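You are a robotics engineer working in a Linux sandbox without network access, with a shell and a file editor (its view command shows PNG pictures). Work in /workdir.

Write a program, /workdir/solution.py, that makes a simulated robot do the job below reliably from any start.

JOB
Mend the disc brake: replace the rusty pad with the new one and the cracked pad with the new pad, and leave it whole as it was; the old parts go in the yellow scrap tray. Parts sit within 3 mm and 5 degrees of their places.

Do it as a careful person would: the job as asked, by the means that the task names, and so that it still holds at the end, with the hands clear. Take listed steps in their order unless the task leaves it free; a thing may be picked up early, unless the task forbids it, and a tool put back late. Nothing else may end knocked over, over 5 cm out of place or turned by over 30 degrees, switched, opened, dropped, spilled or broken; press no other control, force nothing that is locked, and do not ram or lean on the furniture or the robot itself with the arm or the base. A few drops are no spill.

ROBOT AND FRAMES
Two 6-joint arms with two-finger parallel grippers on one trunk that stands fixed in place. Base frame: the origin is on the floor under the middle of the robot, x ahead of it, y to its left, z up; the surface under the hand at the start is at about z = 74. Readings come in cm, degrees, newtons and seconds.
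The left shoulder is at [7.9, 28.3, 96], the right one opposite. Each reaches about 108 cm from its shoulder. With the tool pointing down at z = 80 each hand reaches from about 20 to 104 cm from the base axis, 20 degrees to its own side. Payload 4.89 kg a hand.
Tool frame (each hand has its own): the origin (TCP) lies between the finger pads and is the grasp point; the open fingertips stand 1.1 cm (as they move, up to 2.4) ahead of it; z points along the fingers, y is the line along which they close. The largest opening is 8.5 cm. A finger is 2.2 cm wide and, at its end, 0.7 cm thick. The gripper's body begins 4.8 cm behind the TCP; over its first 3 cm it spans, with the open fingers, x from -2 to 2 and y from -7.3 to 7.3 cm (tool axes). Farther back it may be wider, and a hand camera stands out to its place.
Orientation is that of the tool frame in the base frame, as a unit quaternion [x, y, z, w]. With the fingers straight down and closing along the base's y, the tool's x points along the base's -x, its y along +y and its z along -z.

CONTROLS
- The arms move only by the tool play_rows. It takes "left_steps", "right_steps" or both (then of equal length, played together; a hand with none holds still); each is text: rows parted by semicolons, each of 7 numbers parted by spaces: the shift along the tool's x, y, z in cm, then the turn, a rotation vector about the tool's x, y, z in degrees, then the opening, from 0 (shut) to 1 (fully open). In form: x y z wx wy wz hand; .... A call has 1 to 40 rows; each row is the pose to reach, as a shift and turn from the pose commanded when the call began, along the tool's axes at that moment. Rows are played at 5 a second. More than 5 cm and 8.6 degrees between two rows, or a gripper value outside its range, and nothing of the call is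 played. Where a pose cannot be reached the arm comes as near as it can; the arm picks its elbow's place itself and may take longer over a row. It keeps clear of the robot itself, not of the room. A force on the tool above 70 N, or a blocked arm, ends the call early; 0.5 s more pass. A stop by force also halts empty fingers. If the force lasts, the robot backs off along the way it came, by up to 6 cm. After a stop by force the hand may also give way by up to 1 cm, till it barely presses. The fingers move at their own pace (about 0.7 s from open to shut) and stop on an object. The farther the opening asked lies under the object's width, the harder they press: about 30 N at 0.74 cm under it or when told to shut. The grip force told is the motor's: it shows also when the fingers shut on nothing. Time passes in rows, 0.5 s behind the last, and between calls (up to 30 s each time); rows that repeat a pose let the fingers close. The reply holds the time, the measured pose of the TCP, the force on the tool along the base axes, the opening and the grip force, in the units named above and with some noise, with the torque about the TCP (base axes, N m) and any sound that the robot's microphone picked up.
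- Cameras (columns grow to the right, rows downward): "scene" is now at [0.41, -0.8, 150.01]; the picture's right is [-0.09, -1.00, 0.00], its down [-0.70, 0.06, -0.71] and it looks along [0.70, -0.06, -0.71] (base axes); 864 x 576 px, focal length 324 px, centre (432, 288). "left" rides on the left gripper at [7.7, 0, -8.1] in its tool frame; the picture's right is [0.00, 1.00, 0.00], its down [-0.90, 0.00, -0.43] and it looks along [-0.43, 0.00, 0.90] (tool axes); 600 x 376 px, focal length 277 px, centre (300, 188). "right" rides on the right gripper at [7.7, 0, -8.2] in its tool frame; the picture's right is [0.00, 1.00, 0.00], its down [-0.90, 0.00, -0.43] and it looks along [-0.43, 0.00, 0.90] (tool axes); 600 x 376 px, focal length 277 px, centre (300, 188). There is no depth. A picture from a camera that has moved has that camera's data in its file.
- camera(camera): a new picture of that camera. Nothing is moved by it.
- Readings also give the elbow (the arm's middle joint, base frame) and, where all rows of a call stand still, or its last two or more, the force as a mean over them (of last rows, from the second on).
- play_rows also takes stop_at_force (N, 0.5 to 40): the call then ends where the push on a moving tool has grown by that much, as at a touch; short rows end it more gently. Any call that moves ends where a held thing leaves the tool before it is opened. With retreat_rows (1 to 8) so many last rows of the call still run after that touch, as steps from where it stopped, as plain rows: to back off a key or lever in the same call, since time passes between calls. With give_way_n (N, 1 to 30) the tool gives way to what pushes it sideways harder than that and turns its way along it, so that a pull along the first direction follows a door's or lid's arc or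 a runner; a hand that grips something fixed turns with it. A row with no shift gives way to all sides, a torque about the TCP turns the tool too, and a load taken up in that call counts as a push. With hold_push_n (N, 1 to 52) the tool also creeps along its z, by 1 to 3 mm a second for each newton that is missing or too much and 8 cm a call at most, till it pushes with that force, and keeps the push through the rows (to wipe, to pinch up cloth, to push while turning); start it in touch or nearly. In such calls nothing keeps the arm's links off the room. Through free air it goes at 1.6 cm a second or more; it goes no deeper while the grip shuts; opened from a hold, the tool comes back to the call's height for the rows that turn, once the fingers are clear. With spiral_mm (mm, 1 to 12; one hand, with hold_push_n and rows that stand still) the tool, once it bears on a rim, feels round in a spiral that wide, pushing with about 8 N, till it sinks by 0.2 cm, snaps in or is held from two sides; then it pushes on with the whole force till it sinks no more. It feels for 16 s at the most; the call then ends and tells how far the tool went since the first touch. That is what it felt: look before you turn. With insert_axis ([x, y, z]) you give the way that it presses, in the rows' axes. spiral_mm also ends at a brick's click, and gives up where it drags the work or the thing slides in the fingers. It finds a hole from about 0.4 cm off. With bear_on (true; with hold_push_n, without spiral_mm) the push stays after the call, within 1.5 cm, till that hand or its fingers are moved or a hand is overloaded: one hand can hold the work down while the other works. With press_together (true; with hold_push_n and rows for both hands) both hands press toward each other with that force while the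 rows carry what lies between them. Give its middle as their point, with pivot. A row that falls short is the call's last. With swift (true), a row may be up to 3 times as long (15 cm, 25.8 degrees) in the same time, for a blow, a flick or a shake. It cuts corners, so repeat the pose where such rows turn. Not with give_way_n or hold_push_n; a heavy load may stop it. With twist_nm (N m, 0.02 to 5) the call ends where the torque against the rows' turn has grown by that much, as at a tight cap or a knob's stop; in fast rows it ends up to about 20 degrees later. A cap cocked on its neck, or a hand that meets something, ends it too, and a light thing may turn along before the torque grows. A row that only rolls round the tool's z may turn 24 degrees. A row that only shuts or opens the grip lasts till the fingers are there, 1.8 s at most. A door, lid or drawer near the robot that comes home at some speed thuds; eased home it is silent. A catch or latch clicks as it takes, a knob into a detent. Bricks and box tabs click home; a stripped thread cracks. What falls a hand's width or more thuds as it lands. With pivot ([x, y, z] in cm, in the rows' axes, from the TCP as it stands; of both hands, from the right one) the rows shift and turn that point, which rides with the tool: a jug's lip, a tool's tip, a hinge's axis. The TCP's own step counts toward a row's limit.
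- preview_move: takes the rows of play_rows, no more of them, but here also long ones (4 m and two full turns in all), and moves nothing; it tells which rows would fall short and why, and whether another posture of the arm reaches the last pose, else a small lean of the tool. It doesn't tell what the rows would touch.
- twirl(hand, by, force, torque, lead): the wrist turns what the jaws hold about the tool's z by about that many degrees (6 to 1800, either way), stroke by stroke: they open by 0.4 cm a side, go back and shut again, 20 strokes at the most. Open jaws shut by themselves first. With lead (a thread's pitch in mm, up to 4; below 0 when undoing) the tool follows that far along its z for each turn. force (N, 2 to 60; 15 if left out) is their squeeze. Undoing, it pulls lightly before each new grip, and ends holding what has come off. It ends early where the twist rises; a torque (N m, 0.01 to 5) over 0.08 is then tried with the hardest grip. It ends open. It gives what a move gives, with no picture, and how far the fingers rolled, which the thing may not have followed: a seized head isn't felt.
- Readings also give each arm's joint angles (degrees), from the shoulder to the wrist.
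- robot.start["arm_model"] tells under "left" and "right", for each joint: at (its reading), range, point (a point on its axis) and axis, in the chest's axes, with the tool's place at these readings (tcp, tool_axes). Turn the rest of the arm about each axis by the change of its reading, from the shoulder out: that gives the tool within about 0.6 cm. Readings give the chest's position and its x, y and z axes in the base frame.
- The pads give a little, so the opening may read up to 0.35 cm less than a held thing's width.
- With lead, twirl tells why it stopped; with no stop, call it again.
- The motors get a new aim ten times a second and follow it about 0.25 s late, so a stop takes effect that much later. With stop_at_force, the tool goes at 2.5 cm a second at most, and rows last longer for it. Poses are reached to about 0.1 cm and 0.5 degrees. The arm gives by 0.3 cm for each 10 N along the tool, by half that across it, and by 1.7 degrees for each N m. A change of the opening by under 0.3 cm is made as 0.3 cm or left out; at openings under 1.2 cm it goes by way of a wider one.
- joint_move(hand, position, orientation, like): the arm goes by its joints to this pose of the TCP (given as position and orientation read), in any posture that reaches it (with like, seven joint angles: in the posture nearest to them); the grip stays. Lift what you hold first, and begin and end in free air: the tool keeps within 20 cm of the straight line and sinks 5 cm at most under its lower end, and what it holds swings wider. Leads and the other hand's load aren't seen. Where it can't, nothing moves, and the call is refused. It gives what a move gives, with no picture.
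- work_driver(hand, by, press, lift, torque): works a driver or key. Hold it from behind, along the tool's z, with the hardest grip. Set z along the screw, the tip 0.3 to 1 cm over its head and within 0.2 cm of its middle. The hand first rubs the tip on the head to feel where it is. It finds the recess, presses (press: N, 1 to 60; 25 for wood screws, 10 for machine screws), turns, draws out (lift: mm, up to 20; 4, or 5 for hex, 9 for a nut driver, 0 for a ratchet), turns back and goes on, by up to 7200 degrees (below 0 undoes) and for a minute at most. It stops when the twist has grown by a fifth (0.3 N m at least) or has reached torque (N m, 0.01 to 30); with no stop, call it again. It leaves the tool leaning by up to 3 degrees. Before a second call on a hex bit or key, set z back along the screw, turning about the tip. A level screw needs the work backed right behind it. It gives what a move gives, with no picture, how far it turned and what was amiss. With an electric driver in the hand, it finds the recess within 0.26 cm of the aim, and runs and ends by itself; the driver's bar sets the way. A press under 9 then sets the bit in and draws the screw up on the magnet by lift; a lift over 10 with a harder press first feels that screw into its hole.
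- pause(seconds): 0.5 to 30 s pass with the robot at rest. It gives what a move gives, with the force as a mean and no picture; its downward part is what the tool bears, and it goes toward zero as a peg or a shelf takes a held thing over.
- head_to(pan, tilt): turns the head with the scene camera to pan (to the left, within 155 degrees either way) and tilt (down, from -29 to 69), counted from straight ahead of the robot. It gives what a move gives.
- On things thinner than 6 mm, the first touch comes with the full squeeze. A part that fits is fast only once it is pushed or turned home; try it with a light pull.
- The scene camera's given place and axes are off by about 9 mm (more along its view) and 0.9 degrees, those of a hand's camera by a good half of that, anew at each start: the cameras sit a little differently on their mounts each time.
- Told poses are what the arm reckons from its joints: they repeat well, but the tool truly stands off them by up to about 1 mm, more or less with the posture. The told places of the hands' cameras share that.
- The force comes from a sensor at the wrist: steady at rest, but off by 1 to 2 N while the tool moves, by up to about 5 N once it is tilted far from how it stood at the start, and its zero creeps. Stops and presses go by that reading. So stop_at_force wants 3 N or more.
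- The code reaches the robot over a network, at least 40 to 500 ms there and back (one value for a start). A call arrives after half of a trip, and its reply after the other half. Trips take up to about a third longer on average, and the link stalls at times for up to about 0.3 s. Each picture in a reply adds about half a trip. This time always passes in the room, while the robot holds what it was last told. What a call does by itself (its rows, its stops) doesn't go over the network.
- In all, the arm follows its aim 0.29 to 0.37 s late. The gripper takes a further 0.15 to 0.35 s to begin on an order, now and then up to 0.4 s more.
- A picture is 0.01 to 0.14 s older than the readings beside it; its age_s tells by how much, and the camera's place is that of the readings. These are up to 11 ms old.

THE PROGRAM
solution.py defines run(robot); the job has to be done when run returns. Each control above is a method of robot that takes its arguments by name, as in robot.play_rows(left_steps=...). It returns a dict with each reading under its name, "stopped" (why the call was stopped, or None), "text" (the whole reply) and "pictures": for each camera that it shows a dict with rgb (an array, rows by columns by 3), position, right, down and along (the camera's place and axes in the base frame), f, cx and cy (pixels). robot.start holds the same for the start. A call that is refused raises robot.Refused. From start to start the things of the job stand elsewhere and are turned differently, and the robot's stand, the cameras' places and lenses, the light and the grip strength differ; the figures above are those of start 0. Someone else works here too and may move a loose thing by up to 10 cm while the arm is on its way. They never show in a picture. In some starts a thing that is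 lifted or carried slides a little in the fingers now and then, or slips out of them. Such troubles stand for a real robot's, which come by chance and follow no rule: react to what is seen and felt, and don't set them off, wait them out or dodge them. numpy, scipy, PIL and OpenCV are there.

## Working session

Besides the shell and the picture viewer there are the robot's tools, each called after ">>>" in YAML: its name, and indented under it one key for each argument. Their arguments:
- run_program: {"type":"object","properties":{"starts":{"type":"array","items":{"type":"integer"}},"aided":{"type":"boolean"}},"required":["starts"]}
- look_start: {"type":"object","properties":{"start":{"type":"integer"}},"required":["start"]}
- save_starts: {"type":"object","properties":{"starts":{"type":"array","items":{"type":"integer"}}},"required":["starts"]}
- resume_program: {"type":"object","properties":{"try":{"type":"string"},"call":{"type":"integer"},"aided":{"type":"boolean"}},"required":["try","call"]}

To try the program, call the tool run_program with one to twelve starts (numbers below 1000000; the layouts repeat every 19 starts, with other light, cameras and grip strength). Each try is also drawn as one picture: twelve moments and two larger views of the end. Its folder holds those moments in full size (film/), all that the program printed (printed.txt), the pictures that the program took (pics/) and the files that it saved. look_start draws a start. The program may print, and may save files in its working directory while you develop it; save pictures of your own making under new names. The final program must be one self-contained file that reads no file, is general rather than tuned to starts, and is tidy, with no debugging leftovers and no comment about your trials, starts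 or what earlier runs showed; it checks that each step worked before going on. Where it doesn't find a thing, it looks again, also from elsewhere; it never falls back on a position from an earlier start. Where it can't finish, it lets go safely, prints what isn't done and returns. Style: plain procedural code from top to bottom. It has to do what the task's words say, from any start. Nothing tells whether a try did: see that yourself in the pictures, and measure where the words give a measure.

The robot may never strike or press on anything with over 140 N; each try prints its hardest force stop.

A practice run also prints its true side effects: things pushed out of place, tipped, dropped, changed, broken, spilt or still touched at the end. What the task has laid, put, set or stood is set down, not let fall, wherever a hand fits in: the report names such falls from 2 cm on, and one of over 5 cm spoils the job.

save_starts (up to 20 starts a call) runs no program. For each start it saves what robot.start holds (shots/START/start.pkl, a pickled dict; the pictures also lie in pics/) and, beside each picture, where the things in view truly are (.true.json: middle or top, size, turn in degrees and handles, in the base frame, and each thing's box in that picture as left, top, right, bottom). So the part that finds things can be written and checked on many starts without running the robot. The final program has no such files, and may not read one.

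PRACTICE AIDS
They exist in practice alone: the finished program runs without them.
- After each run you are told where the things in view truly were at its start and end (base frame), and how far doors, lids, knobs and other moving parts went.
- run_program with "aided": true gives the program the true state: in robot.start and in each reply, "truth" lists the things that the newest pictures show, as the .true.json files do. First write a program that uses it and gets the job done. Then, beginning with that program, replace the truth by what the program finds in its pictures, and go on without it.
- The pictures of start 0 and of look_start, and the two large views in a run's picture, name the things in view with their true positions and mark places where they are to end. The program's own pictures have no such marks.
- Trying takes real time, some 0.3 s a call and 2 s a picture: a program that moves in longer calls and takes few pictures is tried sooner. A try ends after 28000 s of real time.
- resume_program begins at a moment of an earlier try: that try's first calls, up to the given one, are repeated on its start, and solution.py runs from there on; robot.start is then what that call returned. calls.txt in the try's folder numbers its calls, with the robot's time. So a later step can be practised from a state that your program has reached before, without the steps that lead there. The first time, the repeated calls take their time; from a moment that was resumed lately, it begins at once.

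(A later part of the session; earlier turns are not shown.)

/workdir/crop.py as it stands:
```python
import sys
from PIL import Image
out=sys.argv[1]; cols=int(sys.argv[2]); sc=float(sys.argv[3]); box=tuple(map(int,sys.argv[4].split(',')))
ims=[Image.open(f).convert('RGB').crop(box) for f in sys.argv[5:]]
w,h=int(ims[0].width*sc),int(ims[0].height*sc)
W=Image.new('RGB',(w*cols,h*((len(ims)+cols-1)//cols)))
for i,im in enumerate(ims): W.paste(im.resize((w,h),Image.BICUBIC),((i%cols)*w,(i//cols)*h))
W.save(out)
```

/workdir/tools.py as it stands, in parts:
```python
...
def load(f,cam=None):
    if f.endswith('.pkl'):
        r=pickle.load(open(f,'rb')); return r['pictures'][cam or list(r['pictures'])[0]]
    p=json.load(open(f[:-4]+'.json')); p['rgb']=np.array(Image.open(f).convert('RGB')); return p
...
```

>>> resume_program:
  try: "010_start0"
  call: 100
  aided: true

```text
start 0: the program ran to its end; ended at 314 s after 58 calls; force stops 0; side effects: none; picture: runs/011_start0/film.png
truly, at the start (base frame, cm): red brake caliper middle [79.2, 14.1, 78.6], turned 84.0 degrees; new pad middle [81.5, 30.4, 78.9], turned 90.0 degrees; new pad middle [81.5, 24.6, 78.9], turned -90.0 degrees; pad spring middle [79.2, 14.1, 83.4], turned -96.0 degrees; pad pin middle [77.2, 13.5, 82.4], turned -96.0 degrees; pad pin middle [81.1, 13.1, 82.4], turned -96.0 degrees; rusty pad middle [79.4, 15.4, 81.1], turned 84.0 degrees; cracked pad middle [79.1, 12.7, 81.1], turned -96.0 degrees; yellow scrap tray top [73.6, -23.2, 74.4], turned -83.0 degrees; yellow scrap tray middle [73.6, -23.2, 75.5], turned -83.0 degrees; dowel pin middle [69.0, -42.0, 75.9], turned -90.0 degrees; relief plunger middle [74.0, -42.0, 75.6], turned -90.0 degrees;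 dowel pin middle [69.0, -46.0, 75.9], turned -90.0 degrees; relief spring middle [74.0, -46.0, 75.8], turned -90.0 degrees; idler spindle middle [69.0, -50.5, 76.2], turned -90.0 degrees; drive gear middle [74.0, -50.5, 78.2], turned -90.0 degrees
truly, at the end (base frame, cm): red brake caliper middle [79.3, 14.0, 78.6], turned 87.0 degrees; new pad middle [81.5, 30.4, 78.9], turned 90.0 degrees; new pad middle [81.5, 24.6, 78.9], turned -90.0 degrees; pad spring middle [66.1, 27.0, 75.6], turned -90.0 degrees; pad pin middle [68.9, -4.2, 75.9], turned 0.0 degrees; pad pin middle [73.0, -4.3, 75.9], turned 0.0 degrees; rusty pad middle [76.9, -20.1, 75.1], turned -175.0 degrees; cracked pad middle [71.1, -26.1, 75.1], turned -132.0 degrees; yellow scrap tray top [73.4, -23.3, 74.4], turned -83.0 degrees; dowel pin middle [69.0, -42.0, 75.9], turned -90.0 degrees; yellow scrap tray middle [73.4, -23.3, 75.5], turned -83.0 degrees; dowel pin middle [69.0, -46.0, 75.9], turned -90.0 degrees; brake leaflet middle [109.5, -5.2, 87.3], turned -88.0 degrees; relief plunger middle [74.0, -42.0, 75.6], turned -90.0 degrees; relief spring middle [74.0, -46.0, 75.8], turned -90.0 degrees; idler spindle middle [69.0, -50.5, 76.2], turned -90.0 degrees
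cked pad [79.2, 12.6, 81.1] -96.0 0
over left t=234.8 [72.82, -20.93, 92.94] F [ 0.2 -0.2 -0.6] T [-0.09, 0.17, -0.05] open 0.45 27.4  []
over left t=236.7 [72.77, -20.92, 82.12] F [ 0.2 -0.1 -0.6] T [-0.13, 0.27, -0.03] open 0.45 27.4  []
touch left t=239.9 [72.71, -20.94, 79.18] F [ 0.6 -0.2  0.2] T [-0.09, 0.18, 0.01] open 0.45 27.3 stopped in row 13 (left hand): the force on the tool changed by as much as was a []
      rusty pad [77.3, -20.0, 77.2] -173.0 60; cracked pad [79.2, 12.6, 81.1] -96.0 0
open left t=243.4 [72.83, -20.9, 79.24] F [1.5 0.6 3.3] T [-0.22, 0.39, -0.06] open 1.68 0.1  []
      rusty pad [77.1, -20.0, 77.0] -173.0 64; cracked pad [79.2, 12.6, 81.1] -96.0 0
back left t=246.7 [69.52, -22.43, 81.17] F [0.3 0.1 1.7] T [-0.1, 0.14, -0.03] open 1.68 0.1  []
      rusty pad [76.9, -20.1, 75.1] -148.0 90; cracked pad [79.2, 12.6, 81.1] -96.0 0
 right t=263.8 [77.97, 12.27, 86.19] F [0.5 1.1 1.5] T [-0.04, 0.18, -0.11] open 1.83 0.1  []
grip right t=266.3 [77.98, 12.27, 86.2] F [0.6 1.  1.6] T [-0.03, 0.14, -0.13] open 0.45 27.4  []
lift right t=269.0 [77.99, 12.24, 88.35] F [ 0.1  1.2 -0.7] T [-0.11, 0.12, -0.16] open 0.45 27.6  []
lift right t=271.3 [77.96, 12.26, 90.57] F [-0.   1.2 -1.2] T [-0.11, 0.06, -0.15] open 0.45 27.1  []
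lift right t=273.6 [77.97, 12.26, 92.76] F [ 0.2  1.2 -1.1] T [-0.1, 0.05, -0.14] open 0.45 26.8  []
lift right t=275.9 [77.89, 12.24, 94.95] F [ 0.2  0.6 -0.8] T [-0.05, 0.1, -0.09] open 0.45 27.6  []
      rusty pad [76.9, -20.1, 75.1] -148.0 90; cracked pad [79.1, 12.6, 89.9] -96.0 0
over right t=281.6 [66.73, -25.73, 92.99] F [-0.6  1.2  1.2] T [0.18, 0.37, -0.18] open 0.45 27.6  []
over right t=283.5 [66.8, -25.61, 82.08] F [-0.7  1.8  0.9] T [0.18, 0.37, -0.15] open 0.45 27.1  []
touch right t=286.7 [66.85, -25.64, 79.26] F [-2.5  2.2  3.8] T [0.28, 0.42, -0.11] open 0.45 27.0 stopped in row 12 (right hand): the force on the tool changed by as much as was  []
      rusty pad [76.9, -20.1, 75.1] -111.0 90; cracked pad [71.5, -26.3, 77.2] -173.0 60
open right t=290.0 [66.73, -25.66, 79.38] F [-2.6  1.   6.6] T [0.3, 0.43, -0.11] open 1.68 0.2  []
      rusty pad [76.9, -20.1, 75.1] -49.0 90; cracked pad [71.4, -26.3, 76.9] -173.0 64
back right t=293.3 [63.74, -23.74, 80.93] F [-0.9  1.2  3.3] T [0.19, 0.23, -0.14] open 1.68 0.1  []
      rusty pad [76.9, -20.1, 75.1] -175.0 90; cracked pad [71.1, -26.1, 75.1] -132.0 90
      rusty pad [76.9, -20.1, 75.1] -175.0 90; cracked pad [71.1, -26.1, 75.1] -132.0 90
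```

```bash
cd /workdir/runs/011_start0; cat printed.txt | cut -c1-220; tail -1 calls.txt; python3 ../../crop.py /workdir/v/b.png 4 1.4 125,30,475,376 left0.png left2.png face.png left3.png right2.png right3.png empty.png empty2.png tray.png left5.png;python3 ../../crop.py /workdir/v/a.png 2 2.5 300,180,660,380 left3s.png right3s.png
```

```text
 left t=207.6 [79.08, 15.88, 86.17] F [-0.2  0.1  0.7] T [-0.02, 0.03, 0.0] open 1.89 0.0  []
grip left t=210.1 [79.07, 15.89, 86.16] F [-0.2  0.5  0.7] T [0.05, 0.07, 0.0] open 0.45 27.1  []
lift left t=212.7 [79.07, 15.88, 88.3] F [ 0.   0.  -1.8] T [-0.04, -0.02, -0.03] open 0.45 27.8  []
lift left t=215.0 [79.07, 15.85, 90.56] F [-0.2  0.4 -2. ] T [0.08, 0.01, 0.01] open 0.45 27.5  []
lift left t=217.2 [79.15, 15.85, 92.71] F [ 0.2 -0.4 -1.7] T [0.02, 0.05, 0.0] open 0.45 27.4  []
lift left t=219.5 [79.11, 15.88, 94.95] F [-0.2 -0.1 -1.6] T [0.04, 0.04, 0.0] open 0.45 27.4  []
      rusty pad [79.5, 15.3, 89.9] 84.0 0; cracked pad [79.2, 12.6, 81.1] -96.0 0
over left t=234.8 [72.82, -20.93, 92.94] F [ 0.2 -0.2 -0.6] T [-0.09, 0.17, -0.05] open 0.45 27.4  []
over left t=236.7 [72.77, -20.92, 82.12] F [ 0.2 -0.1 -0.6] T [-0.13, 0.27, -0.03] open 0.45 27.4  []
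touch left t=239.9 [72.71, -20.94, 79.18] F [ 0.6 -0.2  0.2] T [-0.09, 0.18, 0.01] open 0.45 27.3 stopped in row 13 (left hand): the force on the tool changed by as much as was a []
      rusty pad [77.3, -20.0, 77.2] -173.0 60; cracked pad [79.2, 12.6, 81.1] -96.0 0
open left t=243.4 [72.83, -20.9, 79.24] F [1.5 0.6 3.3] T [-0.22, 0.39, -0.06] open 1.68 0.1  []
      rusty pad [77.1, -20.0, 77.0] -173.0 64; cracked pad [79.2, 12.6, 81.1] -96.0 0
back left t=246.7 [69.52, -22.43, 81.17] F [0.3 0.1 1.7] T [-0.1, 0.14, -0.03] open 1.68 0.1  []
      rusty pad [76.9, -20.1, 75.1] -148.0 90; cracked pad [79.2, 12.6, 81.1] -96.0 0
 right t=263.8 [77.97, 12.27, 86.19] F [0.5 1.1 1.5] T [-0.04, 0.18, -0.11] open 1.83 0.1  []
grip right t=266.3 [77.98, 12.27, 86.2] F [0.6 1.  1.6] T [-0.03, 0.14, -0.13] open 0.45 27.4  []
lift right t=269.0 [77.99, 12.24, 88.35] F [ 0.1  1.2 -0.7] T [-0.11, 0.12, -0.16] open 0.45 27.6  []
lift right t=271.3 [77.96, 12.26, 90.57] F [-0.   1.2 -1.2] T [-0.11, 0.06, -0.15] open 0.45 27.1  []
lift right t=273.6 [77.97, 12.26, 92.76] F [ 0.2  1.2 -1.1] T [-0.1, 0.05, -0.14] open 0.45 26.8  []
lift right t=275.9 [77.89, 12.24, 94.95] F [ 0.2  0.6 -0.8] T [-0.05, 0.1, -0.09] open 0.45 27.6  []
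      rusty pad [76.9, -20.1, 75.1] -148.0 90; cracked pad [79.1, 12.6, 89.9] -96.0 0
over right t=281.6 [66.73, -25.73, 92.99] F [-0.6  1.2  1.2] T [0.18, 0.37, -0.18] open 0.45 27.6  []
over right t=283.5 [66.8, -25.61, 82.08] F [-0.7  1.8  0.9] T [0.18, 0.37, -0.15] open 0.45 27.1  []
touch right t=286.7 [66.85, -25.64, 79.26] F [-2.5  2.2  3.8] T [0.28, 0.42, -0.11] open 0.45 27.0 stopped in row 12 (right hand): the force on the tool changed by as much as was  []
      rusty pad [76.9, -20.1, 75.1] -111.0 90; cracked pad [71.5, -26.3, 77.2] -173.0 60
open right t=290.0 [66.73, -25.66, 79.38] F [-2.6  1.   6.6] T [0.3, 0.43, -0.11] open 1.68 0.2  []
      rusty pad [76.9, -20.1, 75.1] -49.0 90; cracked pad [71.4, -26.3, 76.9] -173.0 64
back right t=293.3 [63.74, -23.74, 80.93] F [-0.9  1.2  3.3] T [0.19, 0.23, -0.14] open 1.68 0.1  []
      rusty pad [76.9, -20.1, 75.1] -175.0 90; cracked pad [71.1, -26.1, 75.1] -132.0 90
      rusty pad [76.9, -20.1, 75.1] -175.0 90; cracked pad [71.1, -26.1, 75.1] -132.0 90
158 313.8 s play_rows
```

View /workdir/v/b.png

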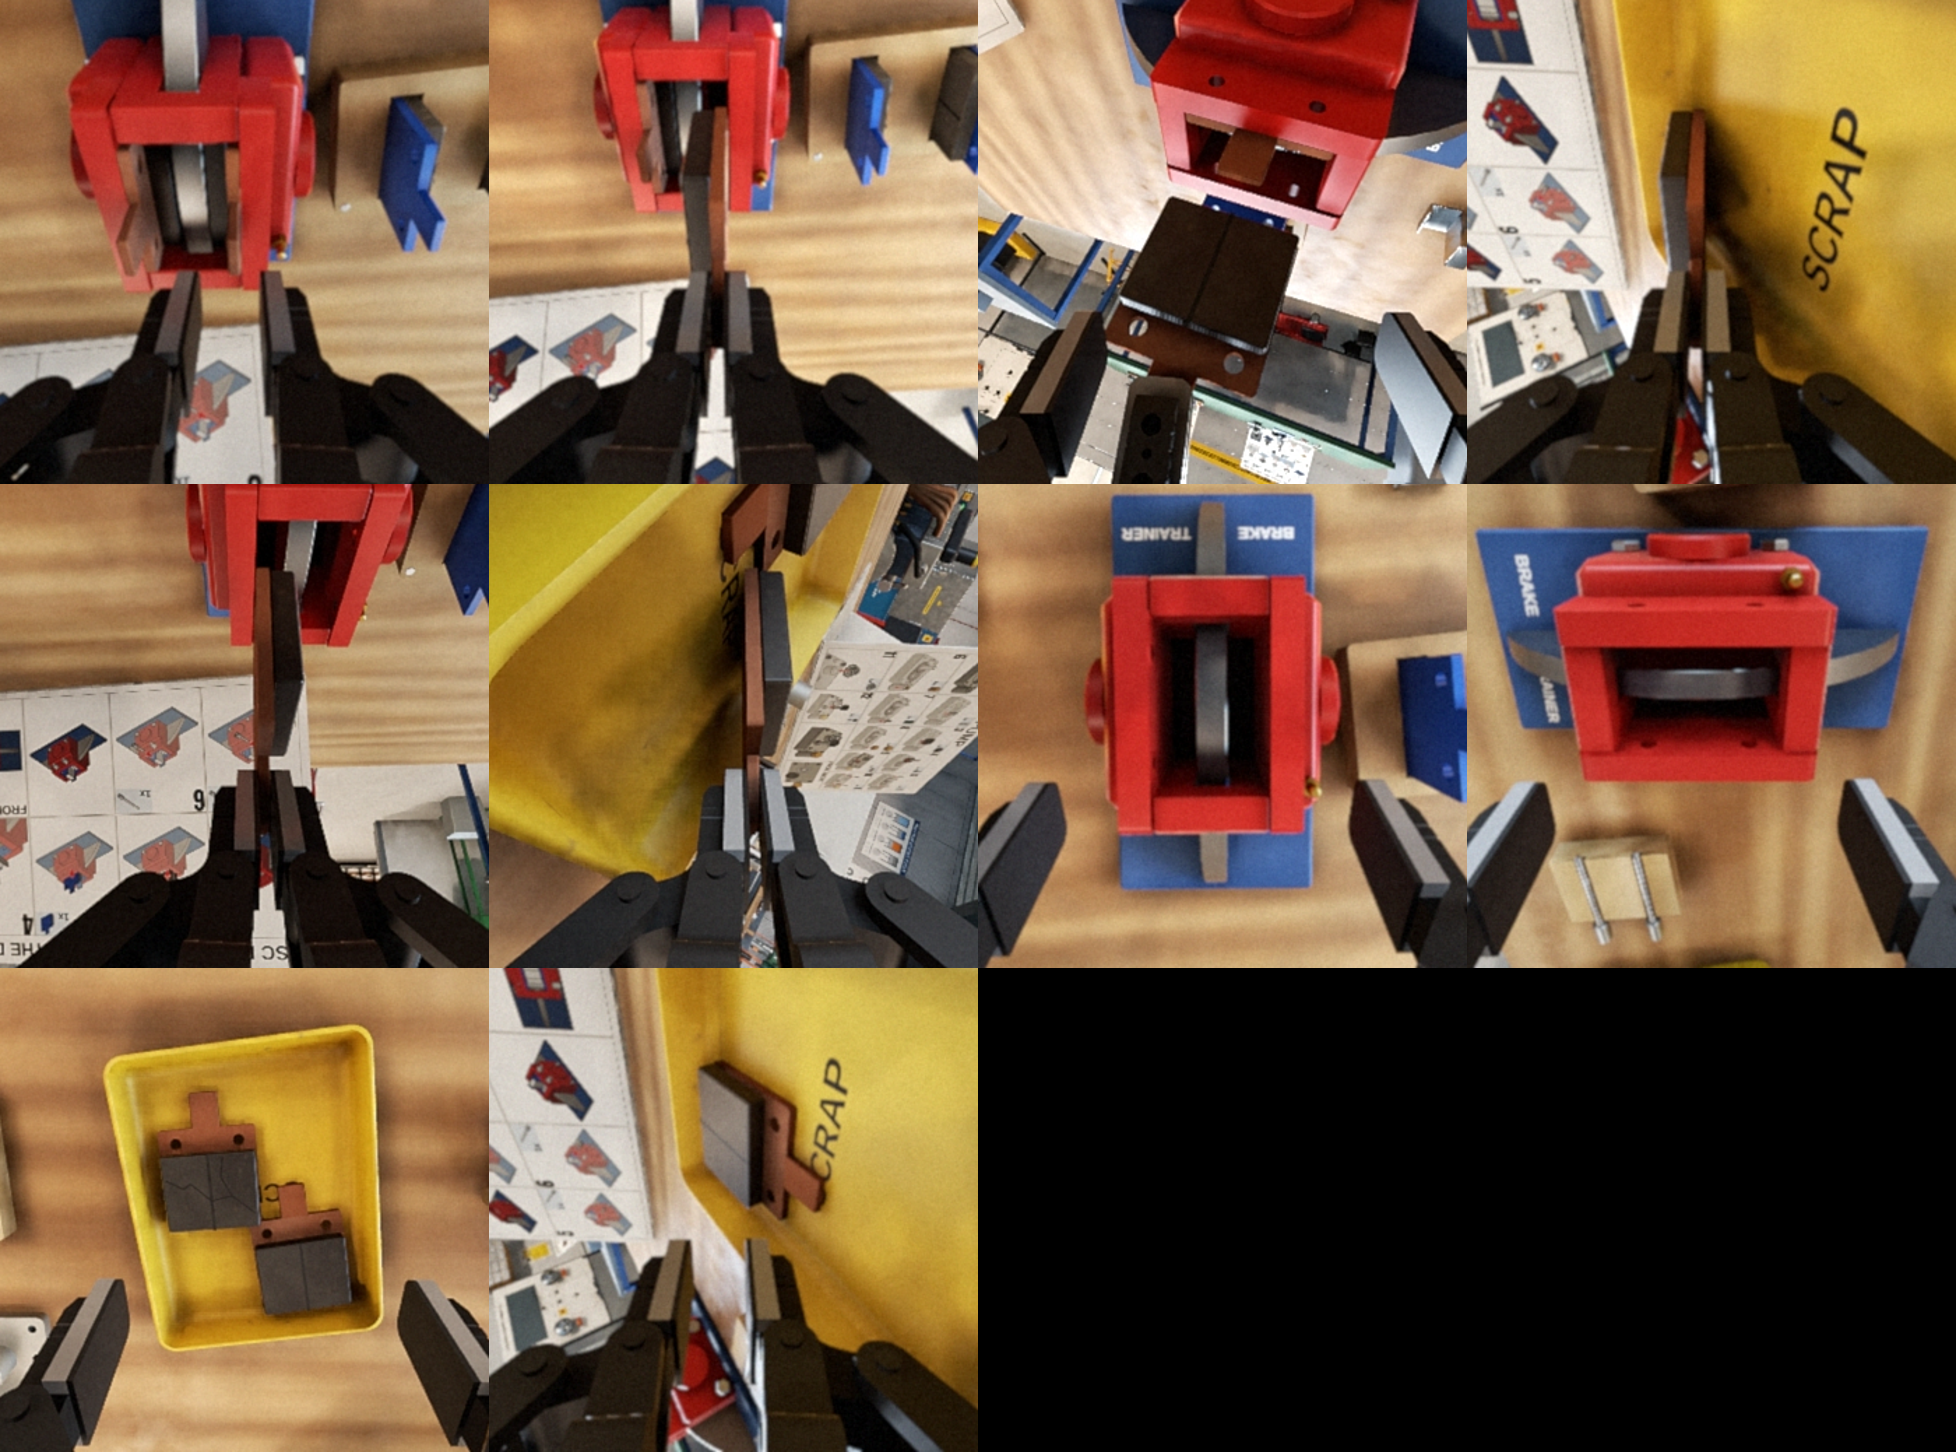

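```bash
cd /workdir && ls && cat lib1.py && cat e7.py
```

```text
crop.py
e1.py
e2.py
e3.py
e4.py
e5.py
e6.py
e7.py
fit0.py
kin.py
lib0.py
lib1.py
mk.sh
mont.py
pics
reach.py
runs
shots
solution.py
start0
summ.py
tools.py
v
x0.npy
import numpy as np, cv2, pickle
from scipy.spatial.transform import Rotation as Rot
from PIL import Image
S={}
def init(robot):
    S['robot']=robot; S['r']=robot.start
    S['o']={h:(0 if robot.start[h+'_finger_force']>10 else min(1,robot.start[h+'_opening']/8.5)) for h in ('left','right')}
def rot(ax,d): return Rot.from_euler(ax,d,degrees=True).as_matrix()
def ori(a,head=0,pitch=0,lean=0):
    return rot('z',a)@rot('y',-lean)@rot('z',head)@rot('y',-pitch)@np.diag([-1.,1,-1])
def pose(h): return np.array(S['r'][h+'_position']),Rot.from_quat(S['r'][h+'_orientation']).as_matrix()
def force(h): return np.array(S['r'].get(h+'_mean force',S['r'][h+'_force']))
def play(h,rows,**kw):
    S['r']=S['robot'].play_rows(**{h+'_steps':';'.join(' '.join('%.4f'%v for v in row) for row in rows)},**kw)
    return S['r']
def nudge(h,d,w=(0,0,0),step=4.0,hold=2,o=None,**kw):
    p,R=pose(h)
    if o is not None: S['o'][h]=o
    d=R.T@np.array(d,float); w=R.T@np.array(w,float)
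    n=int(min(40-hold,max(1,np.ceil(max(np.linalg.norm(d)/step,np.linalg.norm(w)/7.5)))))
    rows=[[*(d*(i+1)/n),*(w*(i+1)/n),S['o'][h]] for i in range(n)]
    return play(h,rows+rows[-1:]*hold,**kw)
def go(h,p,R=None,fine=0,**kw):
    R=pose(h)[1] if R is None else R
    for k in range(1+fine):
        p0,R0=pose(h); w=Rot.from_matrix(R@R0.T).as_rotvec(degrees=True)
        if k and np.linalg.norm(p-p0)<0.04 and np.linalg.norm(w)<0.2: break
        r=nudge(h,p-p0,w,**kw)
        if r['stopped']: print('STOP',h,r['stopped'][:90]); break
    p0,R0=pose(h)
    if np.linalg.norm(p-p0)>0.5 and not r['stopped']: print('SHORT',h,(p0-p).round(2))
    return r
def say(h,tag=''):
    r=S['r']; print(tag,h,'t=%.1f'%r['clock'],r[h+'_position'],'F',force(h).round(1),'T',r[h+'_torque'],'open',r[h+'_opening'],r[h+'_finger_force'],(r['stopped'] or '')[:80],[l for l in r['text'].split('\n') if not l.startswith(('left','right','chest','head','clock','stopped'))])
def frame(x,y,th,z=0):
    T=np.eye(4); T[:3,:3]=rot('z',th); T[:3,3]=[x,y,z]; return T
def at(T,*x): return T[:3,:3]@np.array(x,float)+T[:3,3]
def things(r):
    t=r.get('truth') or []
    if isinstance(t,dict): t=t.get('things',t)
    return [x for x in t if 'centre' in x]
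def truth(r,words=('pad','caliper')):
    print('     ','; '.join('%s %s %s %s'%(th['name'],th['centre'],th['yaw'],th['tilt']) for th in things(r) if any(w in th['name'] for w in words)))
def shot(h,name,words=None):
    r=S['robot'].camera(camera=h); r['readings']={k:v for k,v in S['r'].items() if k!='pictures'}; pickle.dump(r,open(name+'.pkl','wb')); Image.fromarray(r['pictures'][h]['rgb']).save(name+'.png')
    if words: truth(r,words)
    return r
CAM=np.array([7.7,0,-8.1]); ALONG=np.array([-0.43,0,0.903])
def look(h,target,dist,R,name,words=None,o=None):
    go(h,np.array(target)-R@(CAM+ALONG*dist),R,o=o,hold=3)
    return shot(h,name,words)
def caliper(r):
    t={x['name']:x for x in things(r)}
    c=t['red brake caliper']; a=t['rusty pad']['yaw']-90 if 'rusty pad' in t else c['yaw']-90
    return frame(*c['centre'][:2],a),a

def padgrip(P,pitch):
    # P: pad frame, origin at the middle of the plate's shoulder line
    R=P[:3,:3]@ori(0,0,pitch); s,c=np.sin(np.radians(pitch)),np.cos(np.radians(pitch))
    ahead=(1.2-.25-1.1*s)/c
    return at(P,0,0,1.2)-R[:,2]*(2.4-ahead),R
def run(robot):
    init(robot)
    T,a=frame(79.3,14.0,-6),-6; C=T[:3,:3]
    Y=frame(73.6,-23.2,7,74.4)
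    for h,side,pitch,spot,tip in (('left',1,15,(7.5,2.8),-1),('right',-1,35,(1,-2.8),-1)):
        P=T@frame(0,side*1.83,0,83.3)
        p,R=padgrip(P,pitch)
        go(h,p+[0,0,10],R,o=.22); go(h,p+[0,0,3],R,fine=1)
        shot(h,h+'0')
        go(h,p,R,step=.5,stop_at_force=5); say(h)
        nudge(h,[0,0,0],o=0,hold=5); say(h,'grip')
        shot(h,h+'1')
        for i in range(4):
            nudge(h,[0,0,2.2],step=.5); say(h,'lift')
        shot(h,h+'2',['ed pad','rusty'])
        o='right' if h=='left' else 'left'
        if h=='left':
            look('right',at(T,0,1.8,86),17,ori(a,90,35,20),'face')
            go('right',np.array([55,-45,105.]),ori(0,0))
        G=P[:3,:3].T@R; g=P[:3,:3].T@(p-at(P,0,0,-6.5))
        Rp=Y[:3,:3]@rot('y',-60)@rot('z',-90 if h=='right' else 90)
        b=at(Y,*spot,0)
        nudge(h,[0,0,4])
        go(h,b+Rp@g+[0,0,14],Rp@G); say(h,'over')
        go(h,b+Rp@g+[0,0,3],Rp@G); say(h,'over')
        nudge(h,[0,0,-4],step=.3,stop_at_force=3,hold=0); say(h,'touch')
        shot(h,h+'3',['ed pad','rusty'])
        shot('scene',h+'3s')
        nudge(h,[0,0,0],o=.2,hold=5); say(h,'open')
        shot(h,h+'4',['ed pad','rusty'])
        nudge(h,-pose(h)[1][:,2]*4,step=.5); say(h,'back')
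        shot(h,h+'5',['ed pad','rusty'])
        nudge(h,[0,0,12])
        go(h,np.array([60,25 if h=='left' else -30,105.]),ori(0,0))
    look('left',at(T,0,0,83),14,ori(a,0,-22),'empty',o=1)
    look('left',at(T,0,0,83),14,ori(a,-90,0),'empty2')
    look('right',[73.6,-23.2,75],25,ori(0,0,-10),'tray',['ed pad','rusty'],o=1)
    go('right',np.array([60,-30,105.]),ori(0,0))
```

```bash
cd /workdir && cat e6.py && cat kin.py && cat tools.py && cat fit0.py && cat mont.py crop.py
```

```text
def hold(T,a):
    RL=ori(a,-90,20,15)
    tip=at(T,-3.87,1.2,83.3); pl=tip-RL@np.array([1.1,0,2.4])
    go('left',pl+[0,0,8],RL,o=0)
    go('left',pl+[0,0,1])
    nudge('left',[0,0,-2],step=.3,stop_at_force=5,hold=0)
    play('left',[[0]*7]*10,hold_push_n=40,bear_on=True,insert_axis=list(RL.T@[0,0,-1.])); say('left','press')
def run(robot):
    init(robot)
    T,a=frame(79.25,14.05,-6),-6; C=T[:3,:3]
    hold(T,a)
    for k,u in enumerate((-2,2)):
        R=ori(a,90,30,20); z=R[:,2]
        g=at(T,u,-4.75,82.4)-z*1.75
        go('right',g-6*z,R,o=.26,fine=1)
        go('right',g,R,step=1,stop_at_force=6)
        nudge('right',[0,0,0],o=0,hold=5); say('right','grip')
        shot('right','g%d'%k)
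        g=pose('right')[0]; Fs=[]
        for i in range(60):
            F=C.T@force('right') if i else np.zeros(3)
            d=-(C.T@(pose('right')[0]-g))[1]
            if d>8.2: break
            nudge('right',C@[F[0]*.014,-.15 if d<.15 else -.5 if d<4.5 else -1,F[2]*.014],hold=3,step=.25)
            Fs.append((round(d,1),(C.T@force('right')).round(1).tolist()))
        print(Fs)
        shot('right','out%d'%k,['pin'])
        B=frame(71.1,-3.5,0); R=ori(0,90,30,20)
        p=at(B,u,-3.1-.3-1.4,75.75)-R[:,2]*1.75
        nudge('right',[0,0,2])
        go('right',p+[0,0,9],R); go('right',p+[0,0,2],R,fine=1)
        shot('right','over%d'%k,['pin'])
        nudge('right',[0,0,-3],step=.15,stop_at_force=3,hold=0); say('right','touch')
        shot('right','down%d'%k,['pin'])
        nudge('right',[0,0,0],o=.26,hold=5)
        nudge('right',-R[:,2]*6,step=1)
        shot('right','laid%d'%k,['pin'])
        nudge('right',[0,0,8])
    nudge('left',[0,0,8],step=1)
    look('right',[71.1,-4,76],13,ori(0,0,-25),'blocktop',['pin'],o=1)
    look('right',[71.1,-4,76],14,ori(0,0,20),'blockfront',['pin'])
    go('right',np.array([60,-30,100.]),ori(0,60))
    R=ori(a,-90,0)
    go('left',at(T,0,0,83.5+2.4+5),R,o=.33,fine=1)
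    shot('left','s0',['spring'])
    go('left',at(T,0,0,83.5+2.35),R,step=1,stop_at_force=5); say('left')
    nudge('left',[0,0,0],o=0,hold=5); say('left','grip')
    shot('left','s1',['spring'])
    nudge('left',[0,0,6],step=.5); say('left','lift')
    shot('left','s2',['spring'])
    go('left',np.array([66,27,90.]),ori(0,-90))
    go('left',np.array([66,27,80.]))
    shot('left','s3',['spring'])
    look('right',[66,27,78],20,ori(0,60,30),'s3r',['spring'])
    nudge('left',[0,0,-3],step=.15,stop_at_force=3,hold=0); say('left','touch')
    nudge('left',[0,0,0],o=.4,hold=5)
    nudge('left',[0,0,6],step=1)
    shot('left','s4',['spring'])
    go('right',np.array([60,-30,100.]),ori(0,60))
    look('left',[66,27,75],13,ori(0,-90,25),'s5',['spring'],o=1)
    nudge('left',[0,0,12])
    look('left',at(T,0,0,83),14,ori(a,0,-15),'nospring',['pad'])
import numpy as np, pickle
from scipy.spatial.transform import Rotation as Rot
class Arm:
    def __init__(s,start,h):
        m=start['arm_model'][h]; s.m=m
        s.idx=[i for i in range(7) if np.linalg.norm(m['axis'][i])>0.5]
        s.ax=np.array(m['axis'])[s.idx]; s.ax/=np.linalg.norm(s.ax,axis=1)[:,None]
        s.pt=np.array(m['point'])[s.idx]+np.array(start['chest position']); s.at=np.array(m['at'])[s.idx]; s.rng=np.array(m['range'])[s.idx]
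        s.p0=np.array(m['tcp'])+np.array(start['chest position']); s.R0=np.array(m['tool_axes']).T
    def fk(s,q):
        R=np.eye(3); t=np.zeros(3); A=[];P=[]
        for a,p,d in zip(s.ax,s.pt,np.radians(q-s.at)):
            A.append(R@a); P.append(R@p+t)
            Ri=Rot.from_rotvec(a*d).as_matrix(); t=t+R@(p-Ri@p); R=R@Ri
        return R@s.p0+t,R@s.R0,np.array(A),np.array(P)
    def ik(s,p,R,q=None):
        q=(s.at if q is None else q).copy()
        for it in range(60):
            pp,RR,A,P=s.fk(q)
            e=np.r_[p-pp,20*Rot.from_matrix(R@RR.T).as_rotvec()]
            if np.linalg.norm(e)<0.01: return q
            J=np.r_[np.cross(A,pp-P).T,20*A.T]
            d=np.degrees(np.linalg.solve(J.T@J+0.5*np.eye(6),J.T@e))
            q=np.clip(q+d*min(1,15/np.abs(d).max()),s.rng[:,0],s.rng[:,1])
        return None
import numpy as np, cv2, pickle, json
from PIL import Image
from scipy.spatial.transform import Rotation as Rot
def load(f,cam=None):
    if f.endswith('.pkl'):
        r=pickle.load(open(f,'rb')); return r['pictures'][cam or list(r['pictures'])[0]]
    p=json.load(open(f[:-4]+'.json')); p['rgb']=np.array(Image.open(f).convert('RGB')); return p
def proj(p,X):
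    d=np.asarray(X,float)-np.array(p['position']); z=d@np.array(p['along'])
    return np.stack([p['cx']+p['f']*(d@np.array(p['right']))/z,p['cy']+p['f']*(d@np.array(p['down']))/z],-1)
def frame(x,y,th,z=0):
    T=np.eye(4); T[:3,:3]=Rot.from_euler('z',th,degrees=True).as_matrix(); T[:3,3]=[x,y,z]; return T
def rect(p,T,axis,val,ra,rb,s=60,grid=1):
    # plane with coordinate 'axis' = val; the other two axes are a (right) and b (up)
    oa=[i for i in range(3) if i!=axis]
    a=np.arange(ra[0],ra[1],1/s); b=np.arange(rb[1],rb[0],-1/s)
    A,B=np.meshgrid(a,b); X=np.zeros(A.shape+(3,)); X[...,oa[0]]=A; X[...,oa[1]]=B; X[...,axis]=val
    uv=(proj(p,X@T[:3,:3].T+T[:3,3])-0.5).astype(np.float32)
    im=cv2.remap(p['rgb'],uv[...,0],uv[...,1],cv2.INTER_CUBIC)
    ov=im.copy()
    for k in np.arange(np.ceil(ra[0]),ra[1],grid):
        x=int(round((k-ra[0])*s)); cv2.line(ov,(x,0),(x,im.shape[0]),(0,255,0),1); cv2.putText(im,'%g'%k,(x+2,12),0,.45,(255,255,0),1);cv2.putText(ov,'%g'%k,(x+2,12),0,.45,(255,255,0),1)
    for k in np.arange(np.ceil(rb[0]),rb[1],grid):
        y=int(round((rb[1]-k)*s)); cv2.line(ov,(0,y),(im.shape[1],y),(0,255,0),1); cv2.putText(im,'%g'%k,(2,y-2),0,.45,(255,255,0),1);cv2.putText(ov,'%g'%k,(2,y-2),0,.45,(255,255,0),1)
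    return cv2.addWeighted(im,.7,ov,.3,0)
def tile(ims,cols,out):
    h=max(i.shape[0] for i in ims); w=max(i.shape[1] for i in ims)
    W=np.zeros((h*((len(ims)+cols-1)//cols),w*cols,3),np.uint8)
    for k,i in enumerate(ims): W[(k//cols)*h:(k//cols)*h+i.shape[0],(k%cols)*w:(k%cols)*w+i.shape[1]]=i
    Image.fromarray(W).save(out)
from tools import *
from scipy.optimize import least_squares
from scipy.ndimage import map_coordinates, gaussian_filter
def corr(p,d):
    "camera with mount correction d (3 shift, 3 turn in deg) in its own frame"
    A=np.array([p['right'],p['down'],p['along']]).T
    U,_,V=np.linalg.svd(A); A=U@V
    B=A@Rot.from_rotvec(d[3:6],degrees=True).as_matrix()
    q=dict(p); q['position']=np.array(p['position'])+A@d[:3]; q['right'],q['down'],q['along']=B.T
    return q
def blocked(X,eye,boxes):
    d=eye-X; out=np.zeros(len(X),bool)
    with np.errstate(divide='ignore',invalid='ignore'):
        for lo,hi in boxes:
            a=(np.array(lo)+.03-X)/d; b=(np.array(hi)-.03-X)/d
            t0=np.minimum(a,b).max(1); t1=np.maximum(a,b).min(1)
            out|=(t0<t1)&(t1>0)&(t0<1)
    return out
def rectseg(a,b,z): 
    c=[(-a,-b,z),(a,-b,z),(a,b,z),(-a,b,z)]
    return [(c[i],c[(i+1)%4]) for i in range(4)]
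def sample(segs,ns):
    X=[];D=[]
    for (a,b),n in zip(segs,ns):
        a=np.array(a,float);b=np.array(b,float); t=np.linspace(.06,.94,n)[:,None]
        X.append(a+(b-a)*t); D.append(np.tile((b-a)/np.linalg.norm(b-a),(n,1)))
    return np.vstack(X),np.vstack(D)
def search(img,uv,nrm,rng):
    s=np.arange(-rng-1,rng+1.01,.25); tan=nrm[:,::-1]*[1,-1]
    prof=0
    for k in (-1.5,0,1.5):
        P=(uv+tan*k)[:,None]+nrm[:,None]*s[None,:,None]-.5
        prof=prof+cv2.remap(img,P[...,0].astype('f4'),P[...,1].astype('f4'),cv2.INTER_CUBIC)/3
    g=np.linalg.norm(prof[:,8:]-prof[:,:-8],axis=2)/2; s=s[4:-4]
    i=np.clip(g.argmax(1),1,len(s)-2); k=np.arange(len(i))
    a,b,c=g[k,i-1],g[k,i],g[k,i+1]
    off=s[i]+.25*np.clip(.5*(a-c)/np.minimum(a-2*b+c,-1e-6),-1,1)
    return off,b,(b>=a)&(b>=c)
def free(uv):
    return (uv[:,0]>4)&(uv[:,0]<596)&(uv[:,1]>4)&(uv[:,1]<372)&~((uv[:,1]>232)&(np.abs(uv[:,0]-300)>80))
def draw(p,X,name=None,s=2,pts=None):
    im=cv2.resize(p['rgb'],None,fx=s,fy=s,interpolation=cv2.INTER_CUBIC)
    for q in proj(p,X): cv2.circle(im,(int((q[0]*s-.5)*16),int((q[1]*s-.5)*16)),12,(0,255,0),-1,cv2.LINE_AA,4)
    return im
if __name__=='__main__':
    d='runs/002_start0/'
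    pics=[load(d+n+'.pkl') for n in ['top','top0','front','side1','side2','rack','rack2']]
    imgs=[gaussian_filter(p['rgb'].astype('f4'),(.6,.6,0)) for p in pics]
    def model(m):
        return rectseg(m[0],m[1],83.3)+rectseg(m[2],m[3],83.3)[1::2]+rectseg(m[4],m[5],m[6])
    ns=[16,12,16,12,8,8,30,16,30,16]
    x=np.r_[79.2,14.1,-6,np.zeros(6),4.55,3.35,3.2,2.12,11.2,5.6,74.6,0,0]
    x[3]=.55; x00=x.copy()
    boxes=[((-4.55,-3.35,74.6),(4.55,3.35,83.3)),((-4.2,-5.6,74.6),(4.2,5.6,80.8)),((-.9,-2.1,83),(.9,2.1,85.5)),((-10,-.7,74.6),(10,.7,79))]
    def cam(p,x):
        q=corr(p,x[3:9]); q['f']=p['f']*(1+x[16]/100); return q
    def pr(q,X,x):
        uv=proj(q,X)-[300,188]; return uv*(1+x[17]/100*(uv**2).sum(1)[:,None]/300**2)+[300,188]
    np.set_printoptions(suppress=True,linewidth=200)
    for rng in (8,6,5,3,2,2,2):
        T=frame(*x[:3]); X,D=sample(model(x[9:]),ns); obs=[]
        for p,img in zip(pics,imgs):
            q=cam(p,x); W=X@T[:3,:3].T+T[:3,3]; uv=pr(q,W,x); t=pr(q,W+.1*D@T[:3,:3].T,x)-uv; t/=np.linalg.norm(t,axis=1)[:,None]; n=t[:,::-1]*[1,-1]
            off,g,ok=search(img,uv,n,rng)
            ok&=free(uv)&(g>8)&~blocked(X,T[:3,:3].T@(q['position']-T[:3,3]),boxes)
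            obs.append((ok,uv+n*off[:,None],n))
        def res(x):
            T=frame(*x[:3]); X,D=sample(model(x[9:]),ns); W=X@T[:3,:3].T+T[:3,3]
            return np.concatenate([((pr(cam(p,x),W,x)-e)*n).sum(1)[ok] for p,(ok,e,n) in zip(pics,obs)]+[x[16:18]*(10 if rng>4 else .01),(x-x00)[3:16]*(3 if rng>4 else .05)])
        r=least_squares(res,x,loss='cauchy',f_scale=max(.4,rng/5)); x=r.x
        print(rng,x.round(3),len(r.fun),np.median(np.abs(r.fun)))
    np.save('x0.npy',x)
    T=frame(*x[:3]); X,D=sample(model(x[9:]),ns)
    tile([draw(cam(p,x),(X@T[:3,:3].T+T[:3,3])[o[0]],s=1.6) for p,o in zip(pics,obs)][:6],2,'v/a.png')
import sys
from PIL import Image
out=sys.argv[1]; sc=float(sys.argv[2]); cols=int(sys.argv[3]); fs=sys.argv[4:]
ims=[Image.open(f).convert('RGB') for f in fs]
w,h=int(ims[0].width*sc),int(ims[0].height*sc)
W=Image.new('RGB',(w*cols,h*((len(ims)+cols-1)//cols)))
for i,im in enumerate(ims): W.paste(im.resize((w,h),Image.LANCZOS),((i%cols)*w,(i//cols)*h))
W.save(out)
import sys
from PIL import Image
out=sys.argv[1]; cols=int(sys.argv[2]); sc=float(sys.argv[3]); box=tuple(map(int,sys.argv[4].split(',')))
ims=[Image.open(f).convert('RGB').crop(box) for f in sys.argv[5:]]
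w,h=int(ims[0].width*sc),int(ims[0].height*sc)
W=Image.new('RGB',(w*cols,h*((len(ims)+cols-1)//cols)))
for i,im in enumerate(ims): W.paste(im.resize((w,h),Image.BICUBIC),((i%cols)*w,(i//cols)*h))
W.save(out)
```

View /workdir/start0/pics/000_scene.png

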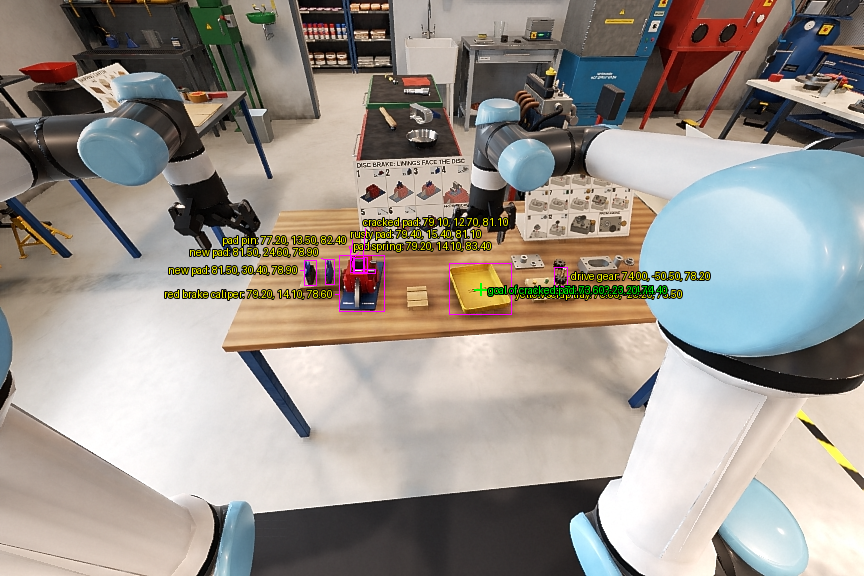

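```bash
cd /workdir && ls runs runs/011_start0 runs/009_start2 && python mont.py v/a.png 1 2 runs/011_start0/empty.png runs/011_start0/empty2.png runs/011_start0/tray.png runs/011_start0/face.png runs/011_start0/left2.png runs/011_start0/right2.png && python -c "
import json
for t in json.load(open('shots/0/pics/000_scene.true.json')) if 0 else []: print(t)
"; ls shots/0 shots/0/pics
```

```text
runs:
002_start0
003_start0
004_start0
005_start0
006_start0
007_start0
007_start1
007_start10
007_start11
007_start2
007_start3
007_start4
007_start5
007_start6
007_start7
007_start8
007_start9
008_start1
009_start11
009_start15
009_start16
009_start2
009_start5
009_start7
009_start8
009_start9
010_start0
011_start0

runs/009_start2:
L0.pkl
L0.png
L1.pkl
L1.png
L2.pkl
L2.png
L3.pkl
L3.png
R1.pkl
R1.png
R2.pkl
R2.png
R3.pkl
R3.png
R4.pkl
R4.png
R5.pkl
R5.png
R6.pkl
R6.png
calls.txt
film
film.png
pics
printed.txt
scene.pkl
scene.png
solution.py
start.pkl

runs/011_start0:
calls.txt
empty.pkl
empty.png
empty2.pkl
empty2.png
face.pkl
face.png
film
film.png
left0.pkl
left0.png
left1.pkl
left1.png
left2.pkl
left2.png
left3.pkl
left3.png
left3s.pkl
left3s.png
left4.pkl
left4.png
left5.pkl
left5.png
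pics
printed.txt
right0.pkl
right0.png
right1.pkl
right1.png
right2.pkl
right2.png
right3.pkl
right3.png
right3s.pkl
right3s.png
right4.pkl
right4.png
right5.pkl
right5.png
solution.py
tray.pkl
tray.png
shots/0:
pics
start.pkl

shots/0/pics:
000_left.json
000_left.png
000_left.true.json
000_right.json
000_right.png
000_right.true.json
000_scene.json
000_scene.png
000_scene.true.json
```

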